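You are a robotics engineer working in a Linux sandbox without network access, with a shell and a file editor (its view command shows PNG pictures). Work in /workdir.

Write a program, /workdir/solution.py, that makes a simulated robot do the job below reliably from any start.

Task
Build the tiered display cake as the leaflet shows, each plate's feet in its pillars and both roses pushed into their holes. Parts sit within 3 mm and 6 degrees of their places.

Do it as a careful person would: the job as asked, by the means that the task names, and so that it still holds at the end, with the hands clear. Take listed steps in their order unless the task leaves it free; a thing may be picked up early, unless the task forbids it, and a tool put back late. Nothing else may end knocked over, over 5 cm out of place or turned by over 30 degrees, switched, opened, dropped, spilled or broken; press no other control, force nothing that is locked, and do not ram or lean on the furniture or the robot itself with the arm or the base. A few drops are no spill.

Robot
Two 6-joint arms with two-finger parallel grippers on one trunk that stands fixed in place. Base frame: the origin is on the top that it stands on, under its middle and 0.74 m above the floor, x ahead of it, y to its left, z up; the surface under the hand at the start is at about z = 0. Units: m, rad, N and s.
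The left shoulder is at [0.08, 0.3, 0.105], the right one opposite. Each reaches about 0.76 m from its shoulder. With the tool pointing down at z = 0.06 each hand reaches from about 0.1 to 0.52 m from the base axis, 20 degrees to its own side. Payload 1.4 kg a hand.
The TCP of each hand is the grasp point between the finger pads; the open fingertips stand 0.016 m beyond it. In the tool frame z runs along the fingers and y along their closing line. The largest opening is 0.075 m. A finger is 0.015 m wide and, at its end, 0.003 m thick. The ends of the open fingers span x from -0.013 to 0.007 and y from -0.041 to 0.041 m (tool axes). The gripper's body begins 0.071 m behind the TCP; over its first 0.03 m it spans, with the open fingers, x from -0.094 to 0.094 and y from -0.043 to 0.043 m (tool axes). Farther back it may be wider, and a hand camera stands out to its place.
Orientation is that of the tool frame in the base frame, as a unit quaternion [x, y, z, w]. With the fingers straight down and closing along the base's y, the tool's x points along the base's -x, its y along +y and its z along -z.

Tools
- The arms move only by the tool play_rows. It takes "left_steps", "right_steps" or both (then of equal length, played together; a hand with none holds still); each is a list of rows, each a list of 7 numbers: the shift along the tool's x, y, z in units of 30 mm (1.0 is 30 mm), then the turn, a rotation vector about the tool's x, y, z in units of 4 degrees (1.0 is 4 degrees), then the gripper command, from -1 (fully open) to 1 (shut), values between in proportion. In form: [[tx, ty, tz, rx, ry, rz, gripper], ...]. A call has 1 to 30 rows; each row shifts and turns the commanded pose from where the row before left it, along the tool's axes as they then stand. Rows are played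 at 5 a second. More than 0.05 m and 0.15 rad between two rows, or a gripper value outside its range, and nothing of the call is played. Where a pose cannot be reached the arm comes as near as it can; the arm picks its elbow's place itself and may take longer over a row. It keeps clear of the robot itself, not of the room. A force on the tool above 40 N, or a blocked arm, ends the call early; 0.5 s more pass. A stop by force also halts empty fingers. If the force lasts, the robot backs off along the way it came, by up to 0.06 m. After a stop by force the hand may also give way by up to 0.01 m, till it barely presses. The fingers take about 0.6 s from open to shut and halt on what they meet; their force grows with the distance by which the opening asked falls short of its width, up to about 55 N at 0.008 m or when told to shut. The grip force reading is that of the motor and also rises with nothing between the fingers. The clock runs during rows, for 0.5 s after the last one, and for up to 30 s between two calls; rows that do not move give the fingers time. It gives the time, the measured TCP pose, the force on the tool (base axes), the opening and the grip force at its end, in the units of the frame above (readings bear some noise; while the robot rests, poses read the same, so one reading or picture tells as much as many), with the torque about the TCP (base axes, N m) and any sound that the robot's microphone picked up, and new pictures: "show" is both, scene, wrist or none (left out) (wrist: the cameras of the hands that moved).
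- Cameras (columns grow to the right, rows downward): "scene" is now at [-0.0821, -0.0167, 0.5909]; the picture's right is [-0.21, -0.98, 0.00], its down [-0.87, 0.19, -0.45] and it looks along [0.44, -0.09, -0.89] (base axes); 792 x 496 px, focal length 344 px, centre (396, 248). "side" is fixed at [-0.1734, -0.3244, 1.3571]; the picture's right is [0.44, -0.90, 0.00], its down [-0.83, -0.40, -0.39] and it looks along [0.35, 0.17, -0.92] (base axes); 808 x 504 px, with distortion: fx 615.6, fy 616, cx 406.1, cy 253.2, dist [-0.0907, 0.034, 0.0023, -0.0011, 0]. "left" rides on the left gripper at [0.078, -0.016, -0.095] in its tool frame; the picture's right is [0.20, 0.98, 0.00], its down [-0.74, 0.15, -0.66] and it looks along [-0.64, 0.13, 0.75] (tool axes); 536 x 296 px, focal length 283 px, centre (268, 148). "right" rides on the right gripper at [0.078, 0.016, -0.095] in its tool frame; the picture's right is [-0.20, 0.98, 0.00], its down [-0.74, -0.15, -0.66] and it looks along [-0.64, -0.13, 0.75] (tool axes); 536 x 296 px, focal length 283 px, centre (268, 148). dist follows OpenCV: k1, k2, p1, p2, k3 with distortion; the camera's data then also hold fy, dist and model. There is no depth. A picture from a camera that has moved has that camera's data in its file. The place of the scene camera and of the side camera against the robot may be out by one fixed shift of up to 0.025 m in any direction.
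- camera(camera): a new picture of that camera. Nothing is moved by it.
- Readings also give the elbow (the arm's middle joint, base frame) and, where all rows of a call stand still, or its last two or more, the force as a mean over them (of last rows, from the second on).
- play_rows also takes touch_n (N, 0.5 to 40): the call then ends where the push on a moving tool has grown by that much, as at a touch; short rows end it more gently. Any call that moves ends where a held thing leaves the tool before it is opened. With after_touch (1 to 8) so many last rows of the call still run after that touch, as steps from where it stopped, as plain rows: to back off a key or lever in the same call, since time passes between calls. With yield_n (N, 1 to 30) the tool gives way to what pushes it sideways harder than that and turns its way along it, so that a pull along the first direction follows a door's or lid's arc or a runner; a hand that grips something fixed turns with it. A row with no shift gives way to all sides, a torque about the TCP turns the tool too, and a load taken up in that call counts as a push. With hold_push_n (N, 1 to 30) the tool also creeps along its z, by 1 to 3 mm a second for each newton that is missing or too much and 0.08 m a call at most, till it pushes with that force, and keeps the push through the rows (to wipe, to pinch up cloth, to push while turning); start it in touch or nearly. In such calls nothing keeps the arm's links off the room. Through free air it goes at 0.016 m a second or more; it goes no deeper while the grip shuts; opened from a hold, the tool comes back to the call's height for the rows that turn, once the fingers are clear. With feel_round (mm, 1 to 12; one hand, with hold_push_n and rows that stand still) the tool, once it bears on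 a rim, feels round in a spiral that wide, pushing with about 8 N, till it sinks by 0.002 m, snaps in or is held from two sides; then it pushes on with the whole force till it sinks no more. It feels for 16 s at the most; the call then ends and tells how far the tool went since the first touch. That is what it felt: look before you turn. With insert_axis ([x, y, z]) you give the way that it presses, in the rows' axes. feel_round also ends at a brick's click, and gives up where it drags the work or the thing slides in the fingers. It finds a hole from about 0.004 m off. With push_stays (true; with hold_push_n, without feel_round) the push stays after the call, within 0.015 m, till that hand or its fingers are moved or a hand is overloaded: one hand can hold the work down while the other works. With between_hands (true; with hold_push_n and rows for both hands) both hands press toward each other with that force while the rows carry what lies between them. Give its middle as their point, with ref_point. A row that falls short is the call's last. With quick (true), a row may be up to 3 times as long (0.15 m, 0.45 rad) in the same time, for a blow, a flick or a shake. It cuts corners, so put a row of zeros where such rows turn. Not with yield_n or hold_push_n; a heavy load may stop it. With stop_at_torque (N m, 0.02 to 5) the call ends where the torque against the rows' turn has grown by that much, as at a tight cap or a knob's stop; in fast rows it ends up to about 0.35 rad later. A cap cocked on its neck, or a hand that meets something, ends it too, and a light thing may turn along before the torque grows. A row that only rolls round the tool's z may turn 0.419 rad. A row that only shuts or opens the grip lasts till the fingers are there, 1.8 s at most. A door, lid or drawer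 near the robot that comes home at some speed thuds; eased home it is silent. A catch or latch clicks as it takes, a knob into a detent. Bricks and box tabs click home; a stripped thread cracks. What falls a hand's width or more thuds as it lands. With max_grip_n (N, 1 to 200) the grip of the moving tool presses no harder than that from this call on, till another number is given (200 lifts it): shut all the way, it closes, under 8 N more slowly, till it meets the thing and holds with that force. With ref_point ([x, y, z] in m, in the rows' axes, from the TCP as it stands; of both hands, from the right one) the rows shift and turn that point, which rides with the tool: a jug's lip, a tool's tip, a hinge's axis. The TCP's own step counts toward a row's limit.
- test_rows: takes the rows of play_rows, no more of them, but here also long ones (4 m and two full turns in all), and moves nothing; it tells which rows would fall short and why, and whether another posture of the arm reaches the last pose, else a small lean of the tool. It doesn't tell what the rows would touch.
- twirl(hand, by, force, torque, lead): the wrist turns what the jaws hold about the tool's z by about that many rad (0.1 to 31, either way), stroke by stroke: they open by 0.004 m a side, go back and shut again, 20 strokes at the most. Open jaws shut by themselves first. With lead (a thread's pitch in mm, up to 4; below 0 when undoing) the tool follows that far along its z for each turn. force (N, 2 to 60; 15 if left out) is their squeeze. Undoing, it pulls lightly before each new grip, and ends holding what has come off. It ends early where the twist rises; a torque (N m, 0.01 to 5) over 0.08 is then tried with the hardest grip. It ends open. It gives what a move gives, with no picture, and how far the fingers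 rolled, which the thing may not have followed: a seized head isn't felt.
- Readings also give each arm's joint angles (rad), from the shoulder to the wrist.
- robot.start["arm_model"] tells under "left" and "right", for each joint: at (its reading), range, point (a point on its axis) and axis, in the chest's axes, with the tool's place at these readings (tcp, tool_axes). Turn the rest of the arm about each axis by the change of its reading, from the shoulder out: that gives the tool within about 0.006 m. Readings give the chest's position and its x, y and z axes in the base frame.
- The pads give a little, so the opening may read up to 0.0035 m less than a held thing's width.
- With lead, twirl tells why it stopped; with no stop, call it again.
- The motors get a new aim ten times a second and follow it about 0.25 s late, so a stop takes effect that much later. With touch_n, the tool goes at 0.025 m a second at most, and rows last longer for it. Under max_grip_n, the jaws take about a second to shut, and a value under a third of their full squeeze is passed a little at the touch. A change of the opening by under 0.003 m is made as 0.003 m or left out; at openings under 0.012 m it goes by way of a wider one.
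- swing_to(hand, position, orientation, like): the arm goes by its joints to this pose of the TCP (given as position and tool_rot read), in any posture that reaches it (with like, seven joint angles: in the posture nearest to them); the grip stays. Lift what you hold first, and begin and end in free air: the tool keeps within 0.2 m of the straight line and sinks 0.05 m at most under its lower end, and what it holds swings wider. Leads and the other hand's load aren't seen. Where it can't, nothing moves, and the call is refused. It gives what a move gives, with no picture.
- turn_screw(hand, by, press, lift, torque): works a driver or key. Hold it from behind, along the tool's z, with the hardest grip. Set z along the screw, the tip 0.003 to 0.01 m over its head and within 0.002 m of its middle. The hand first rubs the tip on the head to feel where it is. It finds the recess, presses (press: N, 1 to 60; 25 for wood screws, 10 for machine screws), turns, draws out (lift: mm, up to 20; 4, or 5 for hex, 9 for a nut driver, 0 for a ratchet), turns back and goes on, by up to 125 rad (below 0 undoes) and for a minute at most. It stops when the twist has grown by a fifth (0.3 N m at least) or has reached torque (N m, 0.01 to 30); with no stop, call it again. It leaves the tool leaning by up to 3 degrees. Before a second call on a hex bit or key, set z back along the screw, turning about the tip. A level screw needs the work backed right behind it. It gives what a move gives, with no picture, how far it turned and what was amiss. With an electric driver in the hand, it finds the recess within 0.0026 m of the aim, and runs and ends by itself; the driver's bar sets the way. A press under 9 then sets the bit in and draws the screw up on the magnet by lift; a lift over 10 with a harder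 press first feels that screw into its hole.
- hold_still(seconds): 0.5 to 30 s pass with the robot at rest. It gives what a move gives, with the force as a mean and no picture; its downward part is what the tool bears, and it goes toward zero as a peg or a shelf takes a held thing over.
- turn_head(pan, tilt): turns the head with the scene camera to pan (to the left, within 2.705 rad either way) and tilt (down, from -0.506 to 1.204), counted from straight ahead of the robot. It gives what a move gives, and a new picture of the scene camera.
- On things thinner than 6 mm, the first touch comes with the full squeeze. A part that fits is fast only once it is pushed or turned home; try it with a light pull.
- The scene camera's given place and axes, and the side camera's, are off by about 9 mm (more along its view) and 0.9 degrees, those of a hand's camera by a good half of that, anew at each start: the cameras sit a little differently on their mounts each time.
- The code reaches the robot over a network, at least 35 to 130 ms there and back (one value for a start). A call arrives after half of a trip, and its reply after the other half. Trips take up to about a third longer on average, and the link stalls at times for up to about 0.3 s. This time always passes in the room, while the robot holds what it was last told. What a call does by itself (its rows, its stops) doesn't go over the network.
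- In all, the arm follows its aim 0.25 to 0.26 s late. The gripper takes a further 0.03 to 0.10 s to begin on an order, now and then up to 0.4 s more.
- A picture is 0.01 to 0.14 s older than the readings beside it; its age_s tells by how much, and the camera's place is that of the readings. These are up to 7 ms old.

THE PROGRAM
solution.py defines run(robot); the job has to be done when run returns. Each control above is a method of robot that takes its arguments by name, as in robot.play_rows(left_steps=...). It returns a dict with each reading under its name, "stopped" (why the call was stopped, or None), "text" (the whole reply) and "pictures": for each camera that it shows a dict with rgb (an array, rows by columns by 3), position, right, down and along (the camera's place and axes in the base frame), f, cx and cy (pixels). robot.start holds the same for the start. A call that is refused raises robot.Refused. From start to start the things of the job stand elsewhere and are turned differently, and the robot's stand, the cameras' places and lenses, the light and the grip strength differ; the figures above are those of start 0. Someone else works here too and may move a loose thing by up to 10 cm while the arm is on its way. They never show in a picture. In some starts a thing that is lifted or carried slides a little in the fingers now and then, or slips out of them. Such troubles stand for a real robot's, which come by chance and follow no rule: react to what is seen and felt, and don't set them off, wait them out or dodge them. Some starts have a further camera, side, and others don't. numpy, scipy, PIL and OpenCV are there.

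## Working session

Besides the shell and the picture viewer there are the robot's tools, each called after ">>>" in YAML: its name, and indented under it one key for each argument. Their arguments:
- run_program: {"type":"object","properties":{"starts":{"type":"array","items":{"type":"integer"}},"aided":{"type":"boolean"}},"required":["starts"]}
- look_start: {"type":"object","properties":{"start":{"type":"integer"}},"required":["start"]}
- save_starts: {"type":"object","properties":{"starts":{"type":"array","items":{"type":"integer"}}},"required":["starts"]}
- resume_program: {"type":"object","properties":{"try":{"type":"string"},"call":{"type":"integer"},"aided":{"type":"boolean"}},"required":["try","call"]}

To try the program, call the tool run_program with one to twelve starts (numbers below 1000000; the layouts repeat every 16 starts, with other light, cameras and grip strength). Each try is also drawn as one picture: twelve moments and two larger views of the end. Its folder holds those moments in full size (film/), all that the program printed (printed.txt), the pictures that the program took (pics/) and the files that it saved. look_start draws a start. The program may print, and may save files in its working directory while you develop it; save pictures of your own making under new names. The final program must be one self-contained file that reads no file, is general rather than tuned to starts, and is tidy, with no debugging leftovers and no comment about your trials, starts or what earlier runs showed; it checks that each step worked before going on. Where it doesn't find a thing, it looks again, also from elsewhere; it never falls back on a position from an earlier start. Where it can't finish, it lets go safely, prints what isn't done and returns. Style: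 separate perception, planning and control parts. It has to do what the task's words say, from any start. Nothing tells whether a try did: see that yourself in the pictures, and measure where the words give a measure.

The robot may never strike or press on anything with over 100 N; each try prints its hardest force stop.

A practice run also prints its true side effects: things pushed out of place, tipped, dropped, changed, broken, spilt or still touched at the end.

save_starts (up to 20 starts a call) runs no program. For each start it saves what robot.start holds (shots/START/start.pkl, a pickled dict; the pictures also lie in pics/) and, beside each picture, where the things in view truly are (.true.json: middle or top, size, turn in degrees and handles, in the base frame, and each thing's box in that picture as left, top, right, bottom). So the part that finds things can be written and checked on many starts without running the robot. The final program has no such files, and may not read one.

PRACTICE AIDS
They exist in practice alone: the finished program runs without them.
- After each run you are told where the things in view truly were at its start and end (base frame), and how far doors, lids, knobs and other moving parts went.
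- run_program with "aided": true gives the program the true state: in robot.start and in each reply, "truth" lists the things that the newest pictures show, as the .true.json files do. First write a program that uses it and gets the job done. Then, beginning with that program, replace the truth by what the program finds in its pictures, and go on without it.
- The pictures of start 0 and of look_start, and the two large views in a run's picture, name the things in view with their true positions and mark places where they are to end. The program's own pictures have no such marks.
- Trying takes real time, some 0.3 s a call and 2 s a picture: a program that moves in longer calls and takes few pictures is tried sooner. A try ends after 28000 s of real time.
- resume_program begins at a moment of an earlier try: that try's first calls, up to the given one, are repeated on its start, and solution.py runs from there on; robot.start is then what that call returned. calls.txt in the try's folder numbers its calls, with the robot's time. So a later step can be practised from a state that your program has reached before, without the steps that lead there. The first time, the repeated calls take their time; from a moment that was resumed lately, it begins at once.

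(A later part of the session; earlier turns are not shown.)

>>> run_program:
  starts: [32,33,34,35,36,37,38,39,40,41,42,43]
  aided: false

```text
start 32: the program ran to its end; ended at 1325 s after 666 calls; force stops 0; side effects: none; picture: runs/037_start32/film.png
truly, at the start (base frame, m): middle cake tier middle [0.29, -0.4, 0.063], turned -90.0 degrees; top cake tier middle [0.455, -0.405, 0.06], turned -90.0 degrees; tall pillar middle [0.188, 0.064, 0.032], turned -111.0 degrees; short pillar middle [0.136, -0.097, 0.009], turned 26.0 degrees; tall pillar middle [0.113, 0.194, 0.032], turned 49.0 degrees; short pillar middle [0.217, 0.174, 0.009], turned 101.0 degrees; tall pillar middle [0.445, 0.234, 0.032], turned -107.0 degrees; short pillar middle [0.495, -0.13, 0.009], turned -177.0 degrees; tall pillar middle [0.214, 0.11, 0.032], turned 165.0 degrees; short pillar middle [0.412, 0.027, 0.009], turned 133.0 degrees; pink sugar rose middle [0.467, -0.037, 0.019], turned 66.0 degrees; red sugar rose middle [0.439, 0.167, 0.019], turned 26.0 degrees; bottom cake tier middle [0.31, -0.15, 0.032], turned -90.0 degrees; leaflet middle [0.606, 0.101, 0.133], turned -89.0 degrees
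truly, at the end (base frame, m): middle cake tier middle [0.31, -0.149, 0.135], turned -90.0 degrees; top cake tier middle [0.31, -0.149, 0.22], turned -90.0 degrees; tall pillar middle [0.273, -0.187, 0.083], turned -60.0 degrees; short pillar middle [0.333, -0.171, 0.176], turned 176.0 degrees; tall pillar middle [0.347, -0.187, 0.083], turned -10.0 degrees; short pillar middle [0.289, -0.171, 0.176], turned 18.0 degrees; tall pillar middle [0.347, -0.114, 0.083], turned -179.0 degrees; short pillar middle [0.289, -0.127, 0.176], turned 163.0 degrees; tall pillar middle [0.274, -0.113, 0.083], turned 165.0 degrees; short pillar middle [0.333, -0.127, 0.176], turned -22.0 degrees; pink sugar rose middle [0.31, -0.15, 0.07], turned 176.0 degrees; red sugar rose middle [0.31, -0.149, 0.25], turned 36.0 degrees; bottom cake tier middle [0.31, -0.15, 0.032], turned -90.0 degrees
short pillar: it does not go into its seat

start 33: the program ran to its end; ended at 1379 s after 703 calls; force stops 0; side effects: none; picture: runs/037_start33/film.png
truly, at the start (base frame, m): middle cake tier middle [0.29, -0.4, 0.063], turned -90.0 degrees; top cake tier middle [0.455, -0.405, 0.06], turned -90.0 degrees; tall pillar middle [0.156, -0.013, 0.032], turned -5.0 degrees; short pillar middle [0.309, 0.344, 0.009], turned 115.0 degrees; tall pillar middle [0.095, 0.071, 0.032], turned -99.0 degrees; short pillar middle [0.424, 0.037, 0.009], turned -128.0 degrees; tall pillar middle [0.198, 0.373, 0.032], turned -22.0 degrees; short pillar middle [0.489, -0.197, 0.009], turned -112.0 degrees; tall pillar middle [0.311, -0.006, 0.032], turned -81.0 degrees; short pillar middle [0.426, 0.209, 0.009], turned -115.0 degrees; pink sugar rose middle [0.175, 0.071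, 0.019], turned -126.0 degrees; red sugar rose middle [0.427, 0.104, 0.019], turned -140.0 degrees; bottom cake tier middle [0.31, -0.15, 0.032], turned -90.0 degrees; leaflet middle [0.607, 0.116, 0.133], turned -89.0 degrees
truly, at the end (base frame, m): middle cake tier middle [0.31, -0.151, 0.135], turned -90.0 degrees; top cake tier middle [0.311, -0.151, 0.22], turned -89.0 degrees; tall pillar middle [0.273, -0.187, 0.083], turned -44.0 degrees; short pillar middle [0.332, -0.172, 0.176], turned -29.0 degrees; tall pillar middle [0.347, -0.187, 0.083], turned -168.0 degrees; short pillar middle [0.288, -0.173, 0.176], turned 128.0 degrees; tall pillar middle [0.347, -0.114, 0.083], turned 158.0 degrees; short pillar middle [0.332, -0.129, 0.176], turned 128.0 degrees; tall pillar middle [0.273, -0.114, 0.083], turned 160.0 degrees; short pillar middle [0.288, -0.129, 0.176], turned 90.0 degrees; pink sugar rose middle [0.31, -0.15, 0.07], turned -97.0 degrees; red sugar rose middle [0.31, -0.151, 0.25], turned -150.0 degrees; bottom cake tier middle [0.31, -0.15, 0.032], turned -90.0 degrees
short pillar: it is no longer where it was

start 34: the program ran to its end; ended at 1454 s after 680 calls; force stops 0; side effects: none; picture: runs/037_start34/film.png
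truly, at the start (base frame, m): middle cake tier middle [0.29, -0.4, 0.063], turned -90.0 degrees; top cake tier middle [0.455, -0.405, 0.06], turned -90.0 degrees; tall pillar middle [0.427, 0.274, 0.032], turned 166.0 degrees; short pillar middle [0.373, 0.348, 0.009], turned 136.0 degrees; tall pillar middle [0.205, 0.271, 0.032], turned -3.0 degrees; short pillar middle [0.216, 0.025, 0.009], turned 177.0 degrees; tall pillar middle [0.16, 0.255, 0.032], turned -165.0 degrees; short pillar middle [0.415, 0.007, 0.009], turned 106.0 degrees; tall pillar middle [0.134, 0.32, 0.032], turned 35.0 degrees; short pillar middle [0.162, 0.054, 0.009], turned -145.0 degrees; pink sugar rose middle [0.491, -0.228, 0.019], turned 61.0 degrees; red sugar rose middle [0.136, -0.089, 0.019], turned 153.0 degrees; bottom cake tier middle [0.31, -0.15, 0.032], turned -90.0 degrees; leaflet middle [0.604, 0.053, 0.133], turned -90.0 degrees
truly, at the end (base frame, m): middle cake tier middle [0.31, -0.149, 0.135], turned -90.0 degrees; top cake tier middle [0.311, -0.15, 0.22], turned -90.0 degrees; tall pillar middle [0.347, -0.186, 0.083], turned 95.0 degrees; short pillar middle [0.333, -0.171, 0.176], turned -27.0 degrees; tall pillar middle [0.347, -0.113, 0.083], turned -2.0 degrees; short pillar middle [0.289, -0.127, 0.176], turned 116.0 degrees; tall pillar middle [0.273, -0.186, 0.083], turned 124.0 degrees; short pillar middle [0.333, -0.127, 0.176], turned -11.0 degrees; tall pillar middle [0.273, -0.113, 0.083], turned 15.0 degrees; short pillar middle [0.289, -0.171, 0.176], turned 130.0 degrees; pink sugar rose middle [0.31, -0.151, 0.07], turned -169.0 degrees; red sugar rose middle [0.311, -0.15, 0.25], turned 92.0 degrees; bottom cake tier middle [0.31,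 -0.15, 0.032], turned -90.0 degrees
tall pillar: it does not go into its seat

start 35: the program ran to its end; ended at 1403 s after 640 calls; force stops 0; side effects: none; picture: runs/037_start35/film.png
truly, at the start (base frame, m): middle cake tier middle [0.29, -0.45, 0.063], turned -90.0 degrees; top cake tier middle [0.455, -0.455, 0.06], turned -90.0 degrees; tall pillar middle [0.125, -0.009, 0.032], turned -15.0 degrees; short pillar middle [0.358, 0.223, 0.009], turned -100.0 degrees; tall pillar middle [0.15, 0.091, 0.032], turned -163.0 degrees; short pillar middle [0.431, 0.229, 0.009], turned 91.0 degrees; tall pillar middle [0.237, 0.028, 0.032], turned 28.0 degrees; short pillar middle [0.395, 0.09, 0.009], turned 31.0 degrees; tall pillar middle [0.423, 0.16, 0.032], turned -102.0 degrees; short pillar middle [0.499, -0.285, 0.009], turned 81.0 degrees; pink sugar rose middle [0.435, 0.098, 0.019], turned -135.0 degrees; red sugar rose middle [0.201, 0.152, 0.019], turned 151.0 degrees; bottom cake tier middle [0.31, -0.2, 0.032], turned -90.0 degrees; leaflet middle [0.592, 0.063, 0.133], turned -86.0 degrees
truly, at the end (base frame, m): middle cake tier middle [0.311, -0.2, 0.135], turned 0.0 degrees; top cake tier middle [0.31, -0.199, 0.22], turned -90.0 degrees; tall pillar middle [0.347, -0.237, 0.083], turned -5.0 degrees; short pillar middle [0.289, -0.221, 0.176], turned -10.0 degrees; tall pillar middle [0.274, -0.163, 0.083], turned -133.0 degrees; short pillar middle [0.289, -0.177, 0.176], turned 46.0 degrees; tall pillar middle [0.274, -0.237, 0.083], turned 8.0 degrees; short pillar middle [0.333, -0.221, 0.176], turned 116.0 degrees; tall pillar middle [0.347, -0.163, 0.083], turned 150.0 degrees; short pillar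 middle [0.333, -0.177, 0.176], turned 91.0 degrees; pink sugar rose middle [0.31, -0.2, 0.07], turned -103.0 degrees; red sugar rose middle [0.31, -0.199, 0.25], turned 99.0 degrees; bottom cake tier middle [0.31, -0.2, 0.032], turned -90.0 degrees

start 36: the program ran to its end; ended at 1362 s after 635 calls; force stops 0; side effects: none; picture: runs/037_start36/film.png
truly, at the start (base frame, m): middle cake tier middle [0.29, -0.4, 0.063], turned -90.0 degrees; top cake tier middle [0.455, -0.405, 0.06], turned -90.0 degrees; tall pillar middle [0.119, -0.025, 0.032], turned -166.0 degrees; short pillar middle [0.239, 0.084, 0.009], turned -148.0 degrees; tall pillar middle [0.466, 0.129, 0.032], turned -18.0 degrees; short pillar middle [0.424, 0.188, 0.009], turned -33.0 degrees; tall pillar middle [0.425, 0.303, 0.032], turned -7.0 degrees; short pillar middle [0.12, 0.118, 0.009], turned -15.0 degrees; tall pillar middle [0.466, -0.053, 0.032], turned -178.0 degrees; short pillar middle [0.333, 0.292, 0.009], turned -150.0 degrees; pink sugar rose middle [0.248, -0.008, 0.013], turned 30.0 degrees; red sugar rose middle [0.193, 0.253, 0.019], turned -144.0 degrees; bottom cake tier middle [0.31, -0.15, 0.032], turned -90.0 degrees; leaflet middle [0.6, 0.072, 0.133], turned -90.0 degrees
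truly, at the end (base frame, m): middle cake tier middle [0.311, -0.149, 0.135], turned -90.0 degrees; top cake tier middle [0.312, -0.15, 0.22], turned -90.0 degrees; tall pillar middle [0.347, -0.186, 0.083], turned -177.0 degrees; short pillar middle [0.289, -0.128, 0.176], turned 100.0 degrees; tall pillar middle [0.273, -0.113, 0.083], turned -77.0 degrees; short pillar middle [0.333, -0.127, 0.176], turned -22.0 degrees; tall pillar middle [0.347, -0.113, 0.083], turned -107.0 degrees; short pillar middle [0.333, -0.171, 0.176], turned -98.0 degrees; tall pillar middle [0.274, -0.187, 0.083], turned -68.0 degrees; short pillar middle [0.289, -0.172, 0.176], turned 22.0 degrees; pink sugar rose middle [0.31, -0.15, 0.07], turned -97.0 degrees; red sugar rose middle [0.311, -0.15, 0.25], turned -153.0 degrees; bottom cake tier middle [0.31, -0.15, 0.032], turned -90.0 degrees
short pillar: it is no longer where it was

start 37: the program ran to its end; ended at 1482 s after 686 calls; force stops 0; side effects: none; picture: runs/037_start37/film.png
truly, at the start (base frame, m): middle cake tier middle [0.29, -0.5, 0.063], turned -90.0 degrees; top cake tier middle [0.455, -0.505, 0.06], turned -90.0 degrees; tall pillar middle [0.197, 0.114, 0.032], turned -85.0 degrees; short pillar middle [0.139, -0.032, 0.009], turned -143.0 degrees; tall pillar middle [0.127, 0.128, 0.032], turned -76.0 degrees; short pillar middle [0.422, -0.072, 0.009], turned 96.0 degrees; tall pillar middle [0.194, -0.085, 0.032], turned 91.0 degrees; short pillar middle [0.413, 0.014, 0.009], turned -5.0 degrees; tall pillar middle [0.451, 0.115, 0.032], turned 84.0 degrees; short pillar middle [0.244, -0.021, 0.009], turned 9.0 degrees; pink sugar rose middle [0.203, 0.239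, 0.019], turned -154.0 degrees; red sugar rose middle [0.472, -0.411, 0.019], turned 115.0 degrees; bottom cake tier middle [0.31, -0.25, 0.032], turned -90.0 degrees; leaflet middle [0.589, 0.042, 0.133], turned -92.0 degrees
truly, at the end (base frame, m): middle cake tier middle [0.311, -0.251, 0.135], turned 0.0 degrees; top cake tier middle [0.31, -0.25, 0.22], turned -90.0 degrees; tall pillar middle [0.273, -0.287, 0.083], turned -104.0 degrees; short pillar middle [0.333, -0.228, 0.176], turned 70.0 degrees; tall pillar middle [0.347, -0.287, 0.083], turned -176.0 degrees; short pillar middle [0.289, -0.229, 0.176], turned 180.0 degrees; tall pillar middle [0.347, -0.214, 0.083], turned 161.0 degrees; short pillar middle [0.333, -0.272, 0.176], turned 145.0 degrees; tall pillar middle [0.273, -0.214, 0.083], turned -18.0 degrees; short pillar middle [0.289, -0.272, 0.176], turned -53.0 degrees; pink sugar rose middle [0.31, -0.25, 0.07], turned -148.0 degrees; red sugar rose middle [0.31, -0.25, 0.25], turned -126.0 degrees; bottom cake tier middle [0.31, -0.25, 0.032], turned -90.0 degrees
tall pillar: it does not go into its seat

start 38: the program ran to its end; ended at 1356 s after 663 calls; force stops 0; side effects: none; picture: runs/037_start38/film.png
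truly, at the start (base frame, m): middle cake tier middle [0.29, -0.45, 0.063], turned -90.0 degrees; top cake tier middle [0.455, -0.455, 0.06], turned -90.0 degrees; tall pillar middle [0.134, 0.028, 0.032], turned 113.0 degrees; short pillar middle [0.333, 0.308, 0.009], turned -151.0 degrees; tall pillar middle [0.413, 0.137, 0.032], turned -141.0 degrees; short pillar middle [0.195, -0.033, 0.009], turned 25.0 degrees; tall pillar middle [0.296, 0.268, 0.011], turned 175.0 degrees; short pillar middle [0.197, 0.098, 0.009], turned 174.0 degrees; tall pillar middle [0.118, 0.205, 0.032], turned -74.0 degrees; short pillar middle [0.407, -0.017, 0.009], turned -52.0 degrees; pink sugar rose middle [0.202, 0.17, 0.019], turned -132.0 degrees; red sugar rose middle [0.397, 0.065, 0.019], turned -177.0 degrees; bottom cake tier middle [0.31, -0.2, 0.032], turned -90.0 degrees; leaflet middle [0.566, 0.125, 0.133], turned -94.0 degrees
truly, at the end (base frame, m): middle cake tier middle [0.311, -0.199, 0.135], turned 0.0 degrees; top cake tier middle [0.31, -0.2, 0.22], turned -90.0 degrees; tall pillar middle [0.347, -0.163, 0.083], turned 152.0 degrees; short pillar middle [0.333, -0.178, 0.176], turned -167.0 degrees; tall pillar middle [0.273, -0.236, 0.083], turned -129.0 degrees; short pillar middle [0.289, -0.178, 0.176], turned -20.0 degrees; tall pillar middle [0.273, -0.163, 0.083], turned -27.0 degrees; short pillar middle [0.289, -0.222, 0.176], turned -10.0 degrees; tall pillar middle [0.347, -0.236, 0.083], turned 173.0 degrees; short pillar middle [0.333, -0.221, 0.176], turned 160.0 degrees; pink sugar rose middle [0.31, -0.201, 0.071], turned -114.0 degrees; red sugar rose middle [0.31, -0.201, 0.25], turned 136.0 degrees; bottom cake tier middle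 [0.31, -0.2, 0.032], turned -90.0 degrees; leaflet middle [0.566, 0.125, 0.133], turned -94.0 degrees
short pillar: it is no longer where it was
short pillar: it is not where it was

start 39: the program ran to its end; ended at 1494 s after 652 calls; force stops 0; side effects: none; picture: runs/037_start39/film.png
truly, at the start (base frame, m): middle cake tier middle [0.29, -0.3, 0.063], turned -90.0 degrees; top cake tier middle [0.455, -0.305, 0.06], turned -90.0 degrees; tall pillar middle [0.421, 0.132, 0.032], turned 97.0 degrees; short pillar middle [0.201, 0.188, 0.009], turned 178.0 degrees; tall pillar middle [0.156, 0.184, 0.032], turned -37.0 degrees; short pillar middle [0.148, 0.28, 0.009], turned -130.0 degrees; tall pillar middle [0.421, 0.295, 0.011], turned -104.0 degrees; short pillar middle [0.438, 0.342, 0.009], turned 163.0 degrees; tall pillar middle [0.425, 0.201, 0.032], turned 160.0 degrees; short pillar middle [0.168, 0.109, 0.009], turned -86.0 degrees; red sugar rose middle [0.406, 0.269, 0.013], turned -156.0 degrees; leaflet middle [0.59, 0.172, 0.133], turned -84.0 degrees; bottom cake tier middle [0.31, -0.05, 0.032], turned -90.0 degrees
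truly, at the end (base frame, m): middle cake tier middle [0.309, -0.051, 0.135], turned -90.0 degrees; top cake tier middle [0.31, -0.05, 0.22], turned -90.0 degrees; tall pillar middle [0.346, -0.013, 0.083], turned -44.0 degrees; short pillar middle [0.288, -0.073, 0.176], turned 1.0 degrees; tall pillar middle [0.347, -0.087, 0.083], turned -26.0 degrees; short pillar middle [0.332, -0.072, 0.176], turned -20.0 degrees; tall pillar middle [0.273, -0.013, 0.083], turned 137.0 degrees; short pillar middle [0.288, -0.029, 0.176], turned 9.0 degrees; tall pillar middle [0.273, -0.087, 0.083], turned 140.0 degrees; short pillar middle [0.332, -0.028, 0.176], turned -9.0 degrees; red sugar rose middle [0.31, -0.05, 0.25], turned 16.0 degrees; bottom cake tier middle [0.31, -0.05, 0.032], turned -90.0 degrees; leaflet middle [0.59, 0.172, 0.133], turned -84.0 degrees
tall pillar: it is not where it was
short pillar: it is not where it was

start 40: the program ran to its end; ended at 1472 s after 765 calls; force stops 0; side effects: none; picture: runs/037_start40/film.png
truly, at the start (base frame, m): middle cake tier middle [0.29, -0.4, 0.063], turned -90.0 degrees; top cake tier middle [0.455, -0.405, 0.06], turned -90.0 degrees; tall pillar middle [0.192, 0.196, 0.032], turned -58.0 degrees; short pillar middle [0.254, 0.291, 0.009], turned -20.0 degrees; tall pillar middle [0.144, 0.233, 0.011], turned 94.0 degrees; short pillar middle [0.158, 0.122, 0.009], turned -30.0 degrees; tall pillar middle [0.346, 0.377, 0.032], turned -79.0 degrees; short pillar middle [0.33, -0.007, 0.009], turned -95.0 degrees; tall pillar middle [0.457, -0.194, 0.032], turned 80.0 degrees; short pillar middle [0.417, 0.017, 0.009], turned 30.0 degrees; pink sugar rose middle [0.402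, 0.314, 0.019], turned -77.0 degrees; red sugar rose middle [0.424, 0.242, 0.019], turned -108.0 degrees; bottom cake tier middle [0.31, -0.15, 0.032], turned -90.0 degrees; leaflet middle [0.578, 0.122, 0.133], turned -93.0 degrees
truly, at the end (base frame, m): middle cake tier middle [0.309, -0.151, 0.135], turned -90.0 degrees; top cake tier middle [0.31, -0.15, 0.22], turned -90.0 degrees; tall pillar middle [0.273, -0.187, 0.083], turned -88.0 degrees; short pillar middle [0.287, -0.173, 0.176], turned 42.0 degrees; tall pillar middle [0.346, -0.113, 0.083], turned -51.0 degrees; short pillar middle [0.331, -0.173, 0.176], turned -29.0 degrees; tall pillar middle [0.347, -0.187, 0.083], turned -179.0 degrees; short pillar middle [0.287, -0.129, 0.176], turned 29.0 degrees; tall pillar middle [0.273, -0.113, 0.083], turned 141.0 degrees; short pillar middle [0.331, -0.129, 0.176], turned -9.0 degrees; pink sugar rose middle [0.31, -0.15, 0.07], turned -147.0 degrees; red sugar rose middle [0.31, -0.15, 0.25], turned -87.0 degrees; bottom cake tier middle [0.31, -0.15, 0.032], turned -90.0 degrees; leaflet middle [0.581, 0.122, 0.133], turned -93.0 degrees
middle tier: it does not sit in its place

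start 41: the program ran to its end; ended at 1459 s after 687 calls; force stops 0; side effects: none; picture: runs/037_start41/film.png
truly, at the start (base frame, m): middle cake tier middle [0.29, -0.4, 0.063], turned -90.0 degrees; top cake tier middle [0.455, -0.405, 0.06], turned -90.0 degrees; tall pillar middle [0.175, 0.045, 0.032], turned 180.0 degrees; short pillar middle [0.146, 0.144, 0.009], turned -144.0 degrees; tall pillar middle [0.142, 0.318, 0.032], turned -71.0 degrees; short pillar middle [0.423, 0.197, 0.009], turned 47.0 degrees; tall pillar middle [0.13, 0.214, 0.032], turned -20.0 degrees; short pillar middle [0.415, 0.023, 0.009], turned -79.0 degrees; tall pillar middle [0.501, -0.098, 0.032], turned -47.0 degrees; short pillar middle [0.297, 0.312, 0.009], turned 115.0 degrees; pink sugar rose middle [0.41, 0.119, 0.019], turned -94.0 degrees; red sugar rose middle [0.518, -0.304, 0.019], turned 54.0 degrees; bottom cake tier middle [0.31, -0.15, 0.032], turned -90.0 degrees; leaflet middle [0.587, 0.151, 0.133], turned -96.0 degrees
truly, at the end (base frame, m): middle cake tier middle [0.309, -0.15, 0.135], turned -90.0 degrees; top cake tier middle [0.31, -0.149, 0.22], turned -90.0 degrees; tall pillar middle [0.346, -0.187, 0.083], turned -92.0 degrees; short pillar middle [0.331, -0.172, 0.176], turned 28.0 degrees; tall pillar middle [0.273, -0.187, 0.083], turned -152.0 degrees; short pillar middle [0.331, -0.128, 0.176], turned -10.0 degrees; tall pillar middle [0.346, -0.113, 0.083], turned 169.0 degrees; short pillar middle [0.288, -0.172, 0.176], turned -180.0 degrees; tall pillar middle [0.273, -0.113, 0.083], turned -28.0 degrees; short pillar middle [0.288, -0.128, 0.176], turned -34.0 degrees; pink sugar rose middle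 [0.31, -0.15, 0.07], turned -75.0 degrees; red sugar rose middle [0.31, -0.15, 0.25], turned 154.0 degrees; bottom cake tier middle [0.31, -0.15, 0.032], turned -90.0 degrees; leaflet middle [0.587, 0.151, 0.133], turned -96.0 degrees

start 42: the program ran to its end; ended at 1292 s after 631 calls; force stops 0; side effects: none; picture: runs/037_start42/film.png
truly, at the start (base frame, m): middle cake tier middle [0.29, -0.3, 0.063], turned -90.0 degrees; top cake tier middle [0.455, -0.305, 0.06], turned -90.0 degrees; tall pillar middle [0.103, 0.061, 0.032], turned -42.0 degrees; short pillar middle [0.154, 0.433, 0.009], turned 15.0 degrees; tall pillar middle [0.408, 0.108, 0.011], turned -92.0 degrees; short pillar middle [0.203, 0.266, 0.009], turned 4.0 degrees; tall pillar middle [0.247, 0.08, 0.011], turned 126.0 degrees; short pillar middle [0.231, 0.144, 0.009], turned -39.0 degrees; tall pillar middle [0.398, 0.38, 0.032], turned -130.0 degrees; short pillar middle [0.316, 0.41, 0.009], turned -170.0 degrees; pink sugar rose middle [0.42, 0.166, 0.019], turned 85.0 degrees; red sugar rose middle [0.175, 0.161, 0.019], turned 126.0 degrees; leaflet middle [0.561, 0.204, 0.133], turned -89.0 degrees; bottom cake tier middle [0.31, -0.05, 0.032], turned -90.0 degrees
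truly, at the end (base frame, m): middle cake tier middle [0.309, -0.049, 0.135], turned -90.0 degrees; top cake tier middle [0.311, -0.049, 0.22], turned -90.0 degrees; tall pillar middle [0.346, -0.087, 0.083], turned -82.0 degrees; short pillar middle [0.332, -0.071, 0.176], turned -20.0 degrees; tall pillar middle [0.347, -0.013, 0.083], turned -67.0 degrees; short pillar middle [0.288, -0.071, 0.176], turned 20.0 degrees; tall pillar middle [0.273, -0.013, 0.083], turned -93.0 degrees; short pillar middle [0.288, -0.027, 0.176], turned -31.0 degrees; tall pillar middle [0.273, -0.086, 0.083], turned 111.0 degrees; short pillar middle [0.332, -0.027, 0.176], turned 12.0 degrees; pink sugar rose middle [0.31, -0.05, 0.07], turned -54.0 degrees; red sugar rose middle [0.311, -0.05, 0.25], turned 95.0 degrees; leaflet middle [0.561, 0.204, 0.133], turned -89.0 degrees; bottom cake tier middle [0.31, -0.05, 0.032], turned -90.0 degrees

start 43: the program ran to its end; ended at 1336 s after 646 calls; force stops 0; side effects: none; picture: runs/037_start43/film.png
truly, at the start (base frame, m): middle cake tier middle [0.29, -0.3, 0.063], turned -90.0 degrees; top cake tier middle [0.455, -0.305, 0.06], turned -90.0 degrees; tall pillar middle [0.424, 0.193, 0.032], turned 142.0 degrees; short pillar middle [0.479, 0.415, 0.009], turned -136.0 degrees; tall pillar middle [0.396, 0.136, 0.032], turned 122.0 degrees; short pillar middle [0.164, 0.08, 0.009], turned -171.0 degrees; tall pillar middle [0.189, 0.405, 0.032], turned -1.0 degrees; short pillar middle [0.363, 0.448, 0.009], turned 176.0 degrees; tall pillar middle [0.234, 0.269, 0.032], turned 133.0 degrees; short pillar middle [0.39, 0.265, 0.009], turned 119.0 degrees; pink sugar rose middle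 [0.419, 0.328, 0.019], turned -34.0 degrees; red sugar rose middle [0.134, 0.002, 0.019], turned -139.0 degrees; leaflet middle [0.582, 0.143, 0.133], turned -82.0 degrees; bottom cake tier middle [0.31, -0.05, 0.032], turned -90.0 degrees
truly, at the end (base frame, m): middle cake tier middle [0.31, -0.049, 0.135], turned -90.0 degrees; top cake tier middle [0.311, -0.049, 0.22], turned -91.0 degrees; tall pillar middle [0.347, -0.013, 0.083], turned 29.0 degrees; short pillar middle [0.332, -0.027, 0.176], turned -11.0 degrees; tall pillar middle [0.273, -0.086, 0.083], turned 50.0 degrees; short pillar middle [0.288, -0.071, 0.176], turned 157.0 degrees; tall pillar middle [0.347, -0.086, 0.083], turned 168.0 degrees; short pillar middle [0.332, -0.071, 0.176], turned -21.0 degrees; tall pillar middle [0.273, -0.013, 0.083], turned -7.0 degrees; short pillar middle [0.288, -0.027, 0.176], turned 63.0 degrees; red sugar rose middle [0.311, -0.05, 0.25], turned 171.0 degrees; bottom cake tier middle [0.31, -0.05, 0.032], turned -90.0 degrees; leaflet middle [0.582, 0.143, 0.133], turned -82.0 degrees
```

```bash
cd /workdir && ls runs/037_start39 runs/037_start39/film | head -60; for s in 32 33 34 35 36 37 38 39 40 41 42 43; do echo "== $s"; grep -E "SETBACK|!!" runs/037_start$s/log.txt | grep -v click | cut -c1-200; done
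```

```text
runs/037_start39:
calls.txt
film
film.png
log.txt
pics
printed.txt
solution.py
state_0067.pkl
state_0104.pkl
state_0144.pkl
state_0184.pkl
state_0222.pkl
state_0294.pkl
state_0371.pkl
state_0439.pkl
state_0478.pkl
state_0517.pkl
state_0568.pkl
state_0600.pkl
trace.txt
views.pkl

runs/037_start39/film:
00_0s.png
01_35s.png
02_98s.png
03_148s.png
04_244s.png
05_352s.png
06_561s.png
07_759s.png
08_943s.png
09_1103s.png
10_1334s.png
11_1494s.png
== 32
c376 SETBACK it does not go into its seat  
== 33
c506 SETBACK it is no longer where it was  
== 34
c289 !! play_rows None [left hand out of reach, approached as far as the arm can: row 3 (row 3: the arm would meet the robot's body; short by 0.004 m and 0.0 rad)] 
c312 SETBACK it does not go into its seat  
== 35
== 36
c302 !! play_rows None [left hand out of reach, approached as far as the arm can: row 15 (row 15: the arm would meet the other arm; short by 0.019 m and 0.052 rad)] 
c365 SETBACK it is no longer where it was  
== 37
c152 SETBACK it does not go into its seat  
== 38
c377 SETBACK it is no longer where it was  
c513 SETBACK it is not where it was  
== 39
c236 SETBACK it is not where it was  
c524 SETBACK it is not where it was  
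== 40
c410 SETBACK it does not sit in its place  
== 41
== 42
== 43
```

View /workdir/runs/037_start39/film.png

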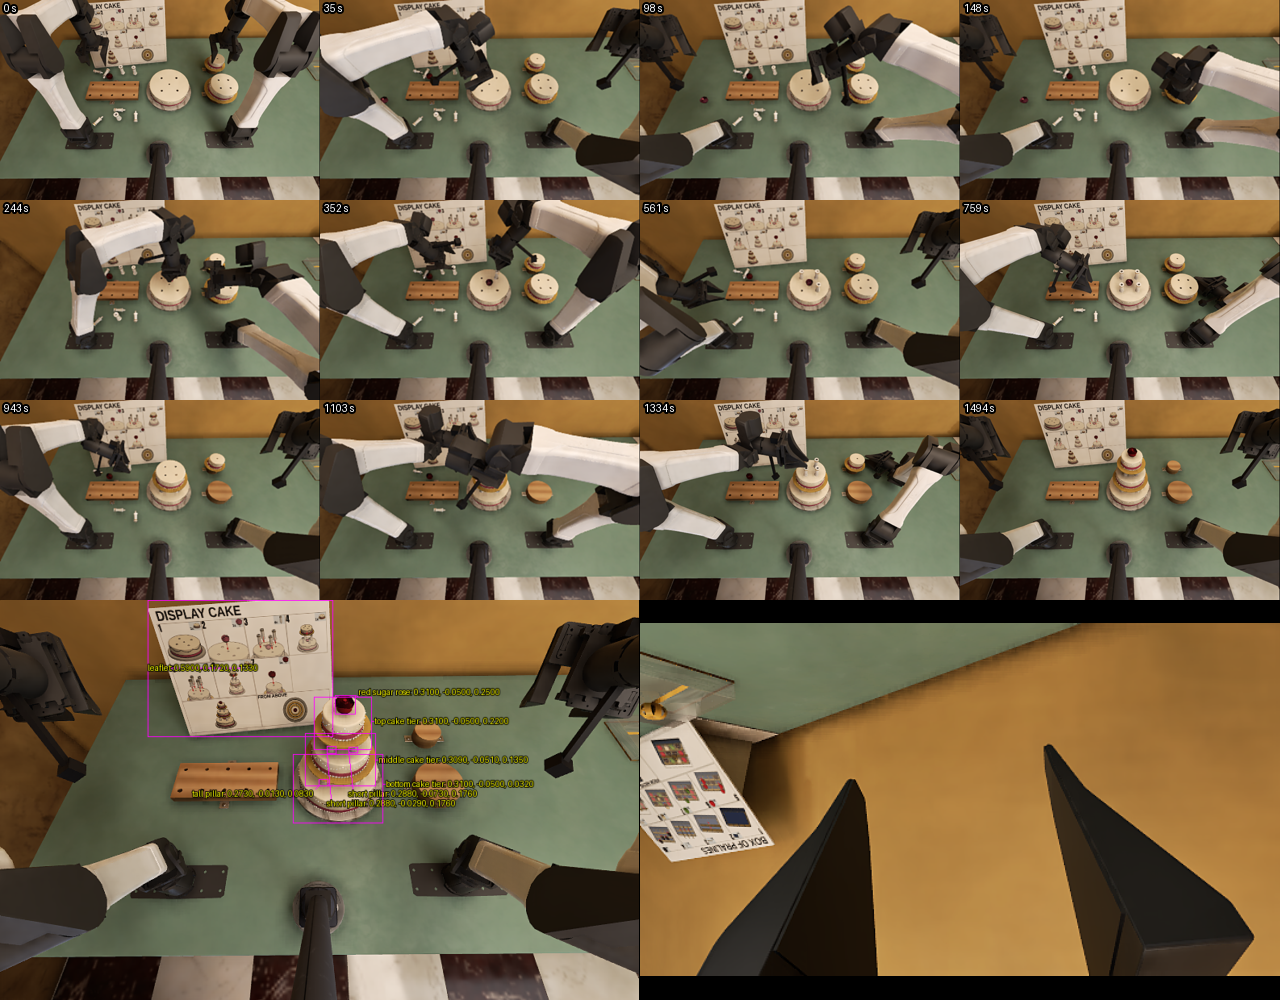

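```bash
cd /workdir && cat dev/l.sh; echo; W=200 dev/l.sh 037_start32 355 392; echo ======; W=200 dev/l.sh 037_start34 280 330; echo ======; W=200 dev/l.sh 037_start37 125 170
```

```text
#!/bin/bash
# l.sh RUN [from] [to] [file]
d=$(ls -d /workdir/runs/*$1 | tail -1)
awk -v a=${2:-0} -v b=${3:-99999} '{ if (match($1,/^c[0-9]+$/)) n=substr($1,2)+0; if (n>=a && n<=b) print }' $d/${4:-log}.txt | sed -E 's/  +/ /g; s/\[ /[/g; s/ \]/]/g; s/(-?[0-9]+\.[0-9]{3})[0-9]+/\1/g; s/ (cake|sugar)//g; s/([ [-])0\./\1./g' | cut -c1-${W:-230}

c357 closing [.338 .351 -.851 .039 -.233 .06] 
c358 gripped .016 
c359 onward right 0 False [.155 .923 -.349] [.334 -.180 .199] 
c365 anchor .797 [-.162 .215 .366 .048 -.171 -.219] 
c365 anchor .762 [-.815 .506 -.045 -.024 .028 -.137] 
c365 held <short pillar [.333 -.171 .210] tilt 5.5 az -26 s .53> [-2.725 .708 -.243 2.543 5.150 .053] None [.45 .61] #98 #99
c372 anchor .738 [-1.125 .363 -.226 -.017 .130 -.104] 
c372 anchor .78 [.052 -.393 -.027 .018 -.037 -.196] 
c372 held <short pillar [.335 -.171 .193] tilt .7 az 76 s .52> [-.649 .274 .382 -.378 .332 -.032] None [.55 .5] #100 #101
c372 aimed 1.2 .669 
c373 lowered .012 [-.362 -.218 -12.191 -2.763 1.026 .239] 
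c374 pressed 2 .012 [-.428 .392 -12.52 -.712 .209 .076] 
c375 pressed 4 .012 [-.453 .744 -12.107 .291 .264 .035] 
c376 pressed 6 .011 [-.134 .757 -11.534 .524 .380 .054] 
c376 SETBACK it does not go into its seat 
c380 follow < [.314 -.150 .031] tilt .0 az 130 s .46> < [.314 -.150 .031] tilt .1 az 20 s .34> [.288 -.070 . . . -1.500] #102
c380 onward right 0 False [.191 .91 -.368] [.334 -.18 .199] 
c386 anchor .819 [.809 -1.212 -.051 .023 .022 -.362] 
c386 anchor .75 [.492 -.891 .241 -.058 -.000 -.302] 
c386 held <short pillar [.334 -.171 .211] tilt .5 az -161 s .55> [-.860 .837 .198 -.006 -.833 .007] None [.42 .66] #103 #104
c391 anchor .734 [.545 -.961 .010 -.051 -.008 -.304] 
c391 anchor .747 [1.596 -1.184 -.168 -.237 -.055 -.279] 
c391 held <short pillar [.335 -.173 .191] tilt 2.7 az 78 s .52> [-.910 -1.741 -.104 -2.554 .475 -.166] None [.63 .43] #105 #106
c391 aimed 2.64 2.68 
======
c282 located <tall pillar [.131 .319 .026] tilt 1.1 az 123 s .70> <tall pillar [.132 .318 .029] tilt .8 az 121 s .55> None #88 #89
c282 pick left 11.4 .033 [-.246 -.731 -.635] [.766 . -.642 -.019 -. .021] 
c287 hover <tall pillar [.133 .318 .027] tilt .8 az 145 s .56> .619 None #90
c289 !! play_rows None [left hand out of reach, approached as far as the arm can: row 3 (row 3: the arm would meet the robot's body; short by .004 m and .0 rad)] 
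c289 anchoring left [.5 .1 -3.4 3.5 .4 .4] 0 
c290 closing [-1.153 -4.110 -2.295 -.111 .314 -.263] 
c291 gripped .016 
c292 onward left 0 False [-.480 -.594 -.644] [.278 -.107 .094] 
c300 anchor .91 [.265 -.025 -.254 .253 .156 .] 
c300 anchor .739 [.323 -.322 .042 .120 .114 -.092] 
c300 held <tall pillar [.272 -.111 .118] tilt 3.9 az 2 s .61> [-2.874 1.376 2.202 -.234 3.930 -.027] None [.61 .61] #91 #92
c305 anchor .735 [.191 -.256 .076 .103 .114 -.112] 
c305 anchor .896 [-.616 -.194 -.507 .198 .216 .000] 
c305 held <tall pillar [.275 -.113 .100] tilt .7 az -175 s .62> [1.176 .009 .595 .008 -.319 .007] None [.66 .57] #93 #94
c305 aimed 1.6 .671 
c308 anchor .738 [.219 -.292 .06 .100 .144 -.114] 
c308 anchor .91 [-.048 .029 -.294 .104 .101 .] 
c308 held <tall pillar [.273 -.113 .100] tilt .4 az 133 s .64> [-.180 -.291 -.211 -.132 -.240 .002] None [.7 .57] #95 #96
c308 aimed .658 .429 
c309 lowered .011 [.045 2.482 -11.280 1.610 .067 .168] 
c310 pressed 2 .011 [.155 2.489 -11.627 1.209 -.187 .241] 
c311 pressed 4 .010 [.201 2.110 -10.360 .939 -.204 .265] 
c312 pressed 6 .009 [.180 1.630 -9.4 .340 -.492 .134] 
c312 SETBACK it does not go into its seat 
c317 follow < [.310 -.149 .032] tilt .0 az 0 s .87> < [.311 -.149 .031] tilt .0 az -180 s .63> [.353 .314 . . . -1.500] #97
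c317 onward left 0 False [-.441 -.590 -.675] [.278 -.108 .092] 
c329 anchor .917 [-.249 .074 -.541 .245 .144 .] 
c329 anchor .73 [-.132 -.046 -.022 .009 .085 -.044] 
c329 held <tall pillar [.273 -.113 .119] tilt .4 az 78 s .64> [-.552 -.121 -.041 -.229 .253 -.012] None [.63 .65] #98 #99
======
c125 hover <tall pillar [.128 .125 .030] tilt .2 az 42 s .53> .64 None #44
c129 closing [.285 .158 -.892 .078 -.263 .531] 
c130 gripped .02 
c131 onward right .057 False [.206 .458 -.864] [.347 -.290 .115] 
c138 anchor .82 [-.112 .334 .130 .052 -.092 -.121] 
c138 anchor .749 [-.388 -.902 .374 -.154 .033 -.143] 
c138 held <tall pillar [.349 -.288 .118] tilt 2.7 az 105 s .46> [1.036 -1.566 .627 -2.683 -.624 .016] None [.5 .42] #45 #46
c142 anchor .759 [-.375 -.888 .331 -.162 .030 -.133] 
c142 anchor .813 [.674 -.082 -.039 .071 -.214 -.174] 
c142 held <tall pillar [.349 -.288 .099] tilt 1.2 az 145 s .47> [.292 -.37 -.098 -.721 -.924 .007] None [.42 .51] #47 #48
c142 aimed 1.37 1.23 
c145 anchor .758 [-.501 -.847 .383 -.143 .05 -.172] 
c145 anchor .802 [.036 .677 .398 .147 -.117 -.144] 
c145 held <tall pillar [.350 -.288 .098] tilt 1.9 az 166 s .49> [1.576 -.908 -.554 -.483 -1.671 -.010] None [.45 .53] #49 #50
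c145 aimed 2.72 1.91 
c148 anchor .751 [-.407 -.869 .353 -.163 .049 -.126] 
c148 anchor .804 [.138 .531 .249 .066 -.095 -.203] 
c148 held <tall pillar [.349 -.288 .099] tilt 1.6 az 177 s .48> [.996 -.521 .199 -.379 -1.608 -.026] None [.47 .48] #51 #52
c148 aimed 1.99 1.63 
c149 lowered .011 [-1.072 .246 -10.966 -.614 1.074 .277] 
c150 pressed 2 .011 [-.224 1.017 -11.099 -.105 .157 .308] 
c151 pressed 4 .010 [-.612 1.537 -10.458 .041 -.290 .257] 
c152 pressed 6 .01 [-.635 1.744 -10.046 .097 -.384 .237] 
c152 SETBACK it does not go into its seat 
c156 follow < [.311 -.250 .032] tilt .0 az -93 s .71> < [.312 -.251 .031] tilt .3 az -91 s .76> [.571 -.149 . . . .] #53
c156 onward right .235 False [.224 .489 -.842] [.347 -.290 .115] 
c161 anchor .82 [.239 .646 .332 .118 -.078 -.112] 
c161 anchor .708 [-.307 -.047 .516 .040 .015 -.087] 
c161 held <tall pillar [.346 -.287 .116] tilt 3.9 az 17 s .49> [-3.027 -.667 -.128 -1.003 3.694 .188] None [.6 .39] #54 #55
```

```bash
cd /workdir && W=200 dev/l.sh 037_start40 350 470; echo =====; grep -h "check" runs/037_start43/log.txt runs/037_start39/log.txt | grep -i rose | cut -c1-200
```

```text
c356 held < [.301 .132 .184] tilt 2.7 az 75 s .57> [4.947 6.666 -1.582 -2.740 .737 .692] None [.59 .55] #91 #92
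c356 onward left 4.37 True [.741 -.670 -.] [.386 .192 .176] 
c361 anchoring left [.7 .3 .4 1.1 -.9 1.5] 0 
c363 held < [.351 .125 .194] tilt .2 az -79 s .57> [.044 1.526 .202 .087 .215 -.928] None [.68 .46] #93 #94
c367 held < [.354 .124 .193] tilt .2 az 91 s .57> [3.419 -.906 -.938 -.353 -.039 .000] None [.41 .66] #95 #96
c370 closing [-.652 .303 .408 -.458 .387 .086] 
c371 gripped .003 
c375 onward left 0 False [-.341 -.94 -.000] [.386 -.156 .115] 
c384 anchor .73 [.432 -.653 .273 -.045 .104 -.] 
c384 anchor .437 [-.091 -.832 -.516 .089 -.003 .] 
c384 held < [.308 -.147 .168] tilt 1.3 az 176 s .51> [-1.245 1.945 -1.295 .194 -1.57 .597] None [.57 .45] #97 #98
c387 anchor .421 [-.056 -.503 -.534 .076 -.032 -.000] 
c387 held < [.310 -.150 .146] tilt .1 az 98 s .55> [-.793 -.916 .373 -.054 -.010 -1.569] None [.55] #99
c387 aimed 1.56 1.29 
c395 anchor .426 [-.101 -.795 -.535 .103 -.016 -.] 
c395 held < [.311 -.148 .147] tilt .1 az -11 s .55> [-.219 .122 -.541 .049 .001 -.057] None [.55] #100
c395 aimed .82 .132 
c396 lowered .005 [-.163 -.871 -6.142 .627 .743 .055] 
c397 pressed 2 .004 [-.006 -.978 -6.715 .694 1.228 .030] 
c398 pressed 4 .003 [.103 -.981 -6.611 1.015 2.247 .451] 
c399 pressed 6 .001 [.188 -1.067 -6.412 1.774 3.262 .284] 
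c404 anchor .455 [-.125 -.935 -.522 .129 -.024 .] 
c404 check < [.309 -.147 .138] tilt 3.5 az 147 s .65> [.779 3.639 3.482] None [.65] #101
c407 anchor .455 [-.125 -.935 -.522 .129 -.024 .] 
c407 anchor .636 [-.210 .031 -.005 -.042 -.311 -.] 
c407 check < [.310 -.146 .138] tilt 3.5 az 143 s .69> [2.153 3.539 3.616] None [.64 .74] #102 #103
c410 anchor .455 [-.125 -.935 -.522 .129 -.024 .] 
c410 anchor .636 [-.210 .031 -.005 -.042 -.311 -.] 
c410 anchor .705 [-.272 .107 .507 .029 .114 .] 
c410 check < [.310 -.146 .138] tilt 3.5 az 145 s .66> [2.142 3.695 3.659] None [.64 .73 .63] #104 #105 #106
c410 SETBACK it does not sit in its place 
c413 tier located < [.309 -.146 .138] tilt 3.5 az 144 s .73> None #107
c413 stock [<short pillar [.416 .017 .008] tilt 90.1 az -59 s .52>] #108
c413 pick left 1.66 .026 [-.082 -.996 .031] [. -1. . .073 .002 .019] 
c417 hover < [.309 -.146 .137] tilt 3.6 az 141 s .74> .739 None #109
c425 closing [-.181 -.442 -.426 .005 .077 .133] 
c426 gripped .003 
c428 onward left 0 False [-.105 -.994 -.003] [.385 -.136 .116] 
c436 anchor .78 [.050 -.030 .055 .009 .050 .] 
c436 anchor .699 [-.294 -.067 .120 -.14 -.132 .] 
c436 held < [.31 -.149 .170] tilt 1.3 az -151 s .47> [.576 -.365 -.400 .708 -1.065 .566] None [.55 .41] #110 #111
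c441 anchor .709 [-.342 .002 .087 -.187 -.093 -.] 
c441 held < [.310 -.148 .143] tilt .6 az 70 s .47> [-.079 .535 .050 -.301 .072 -.017] None [.47] #112
c441 aimed .439 .598 
c442 lowered .000 [.472 -.268 -.937 -.025 .498 .187] 
c447 anchor .805 [-.419 .108 .215 -.109 -.171 -.] 
c447 check < [.310 -.148 .134] tilt .1 az 27 s .59> [.437 -.362 .079] None [.59] #113
c447 checkpoint 6 short pillar 
c451 stock [<short pillar [.258 .292 .005] tilt 89.8 az -111 s .53> <short pillar [.160 .123 .010] tilt 91.7 az -119 s .63>] #114
c453 located <short pillar [.160 .123 .010] tilt 91.7 az -119 s .63> <short pillar [.160 .123 .010] tilt 92.0 az -119 s .62> None #115 #116
c453 pick left .021 .034 [.102 .181 -.978] [-.984 -. -.173 .034 . .014] 
c458 hover <short pillar [.158 .123 .009] tilt 92.6 az -120 s .57> .623 None #117
c462 closing [-.734 .123 -.273 -.151 .413 .044] 
c463 gripped .016 
c464 onward left 0 False [-.485 -.855 -.182] [.336 -.163 .197] 
=====
c68 checkpoint 0 pink rose 
c105 check <pink rose [ 0.31   -0.0506  0.0699] tilt 2.4 az 80 s 0.74> [0.2879 0.1234 2.4172] None [0.77 0.71]  #39 #40
c591 checkpoint 11 red rose 
c644 check <red rose [ 0.3091 -0.051   0.2501] tilt 3.5 az 39 s 0.57> [1.2979 0.3661 3.4644] None [0.65 0.5 ]  #166 #167
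c67 checkpoint 0 pink rose 
c104 check <pink rose [ 0.3109 -0.0517  0.0701] tilt 1.7 az 89 s 0.70> [0.1733 0.3457 1.7479] None [0.71 0.7 ]  #39 #40
c600 checkpoint 11 red rose 
c649 check <red rose [ 0.3114 -0.0517  0.25  ] tilt 0.7 az -46 s 0.64> [0.5385 0.2737 0.7038] None [0.63 0.66]  #185 #186
```

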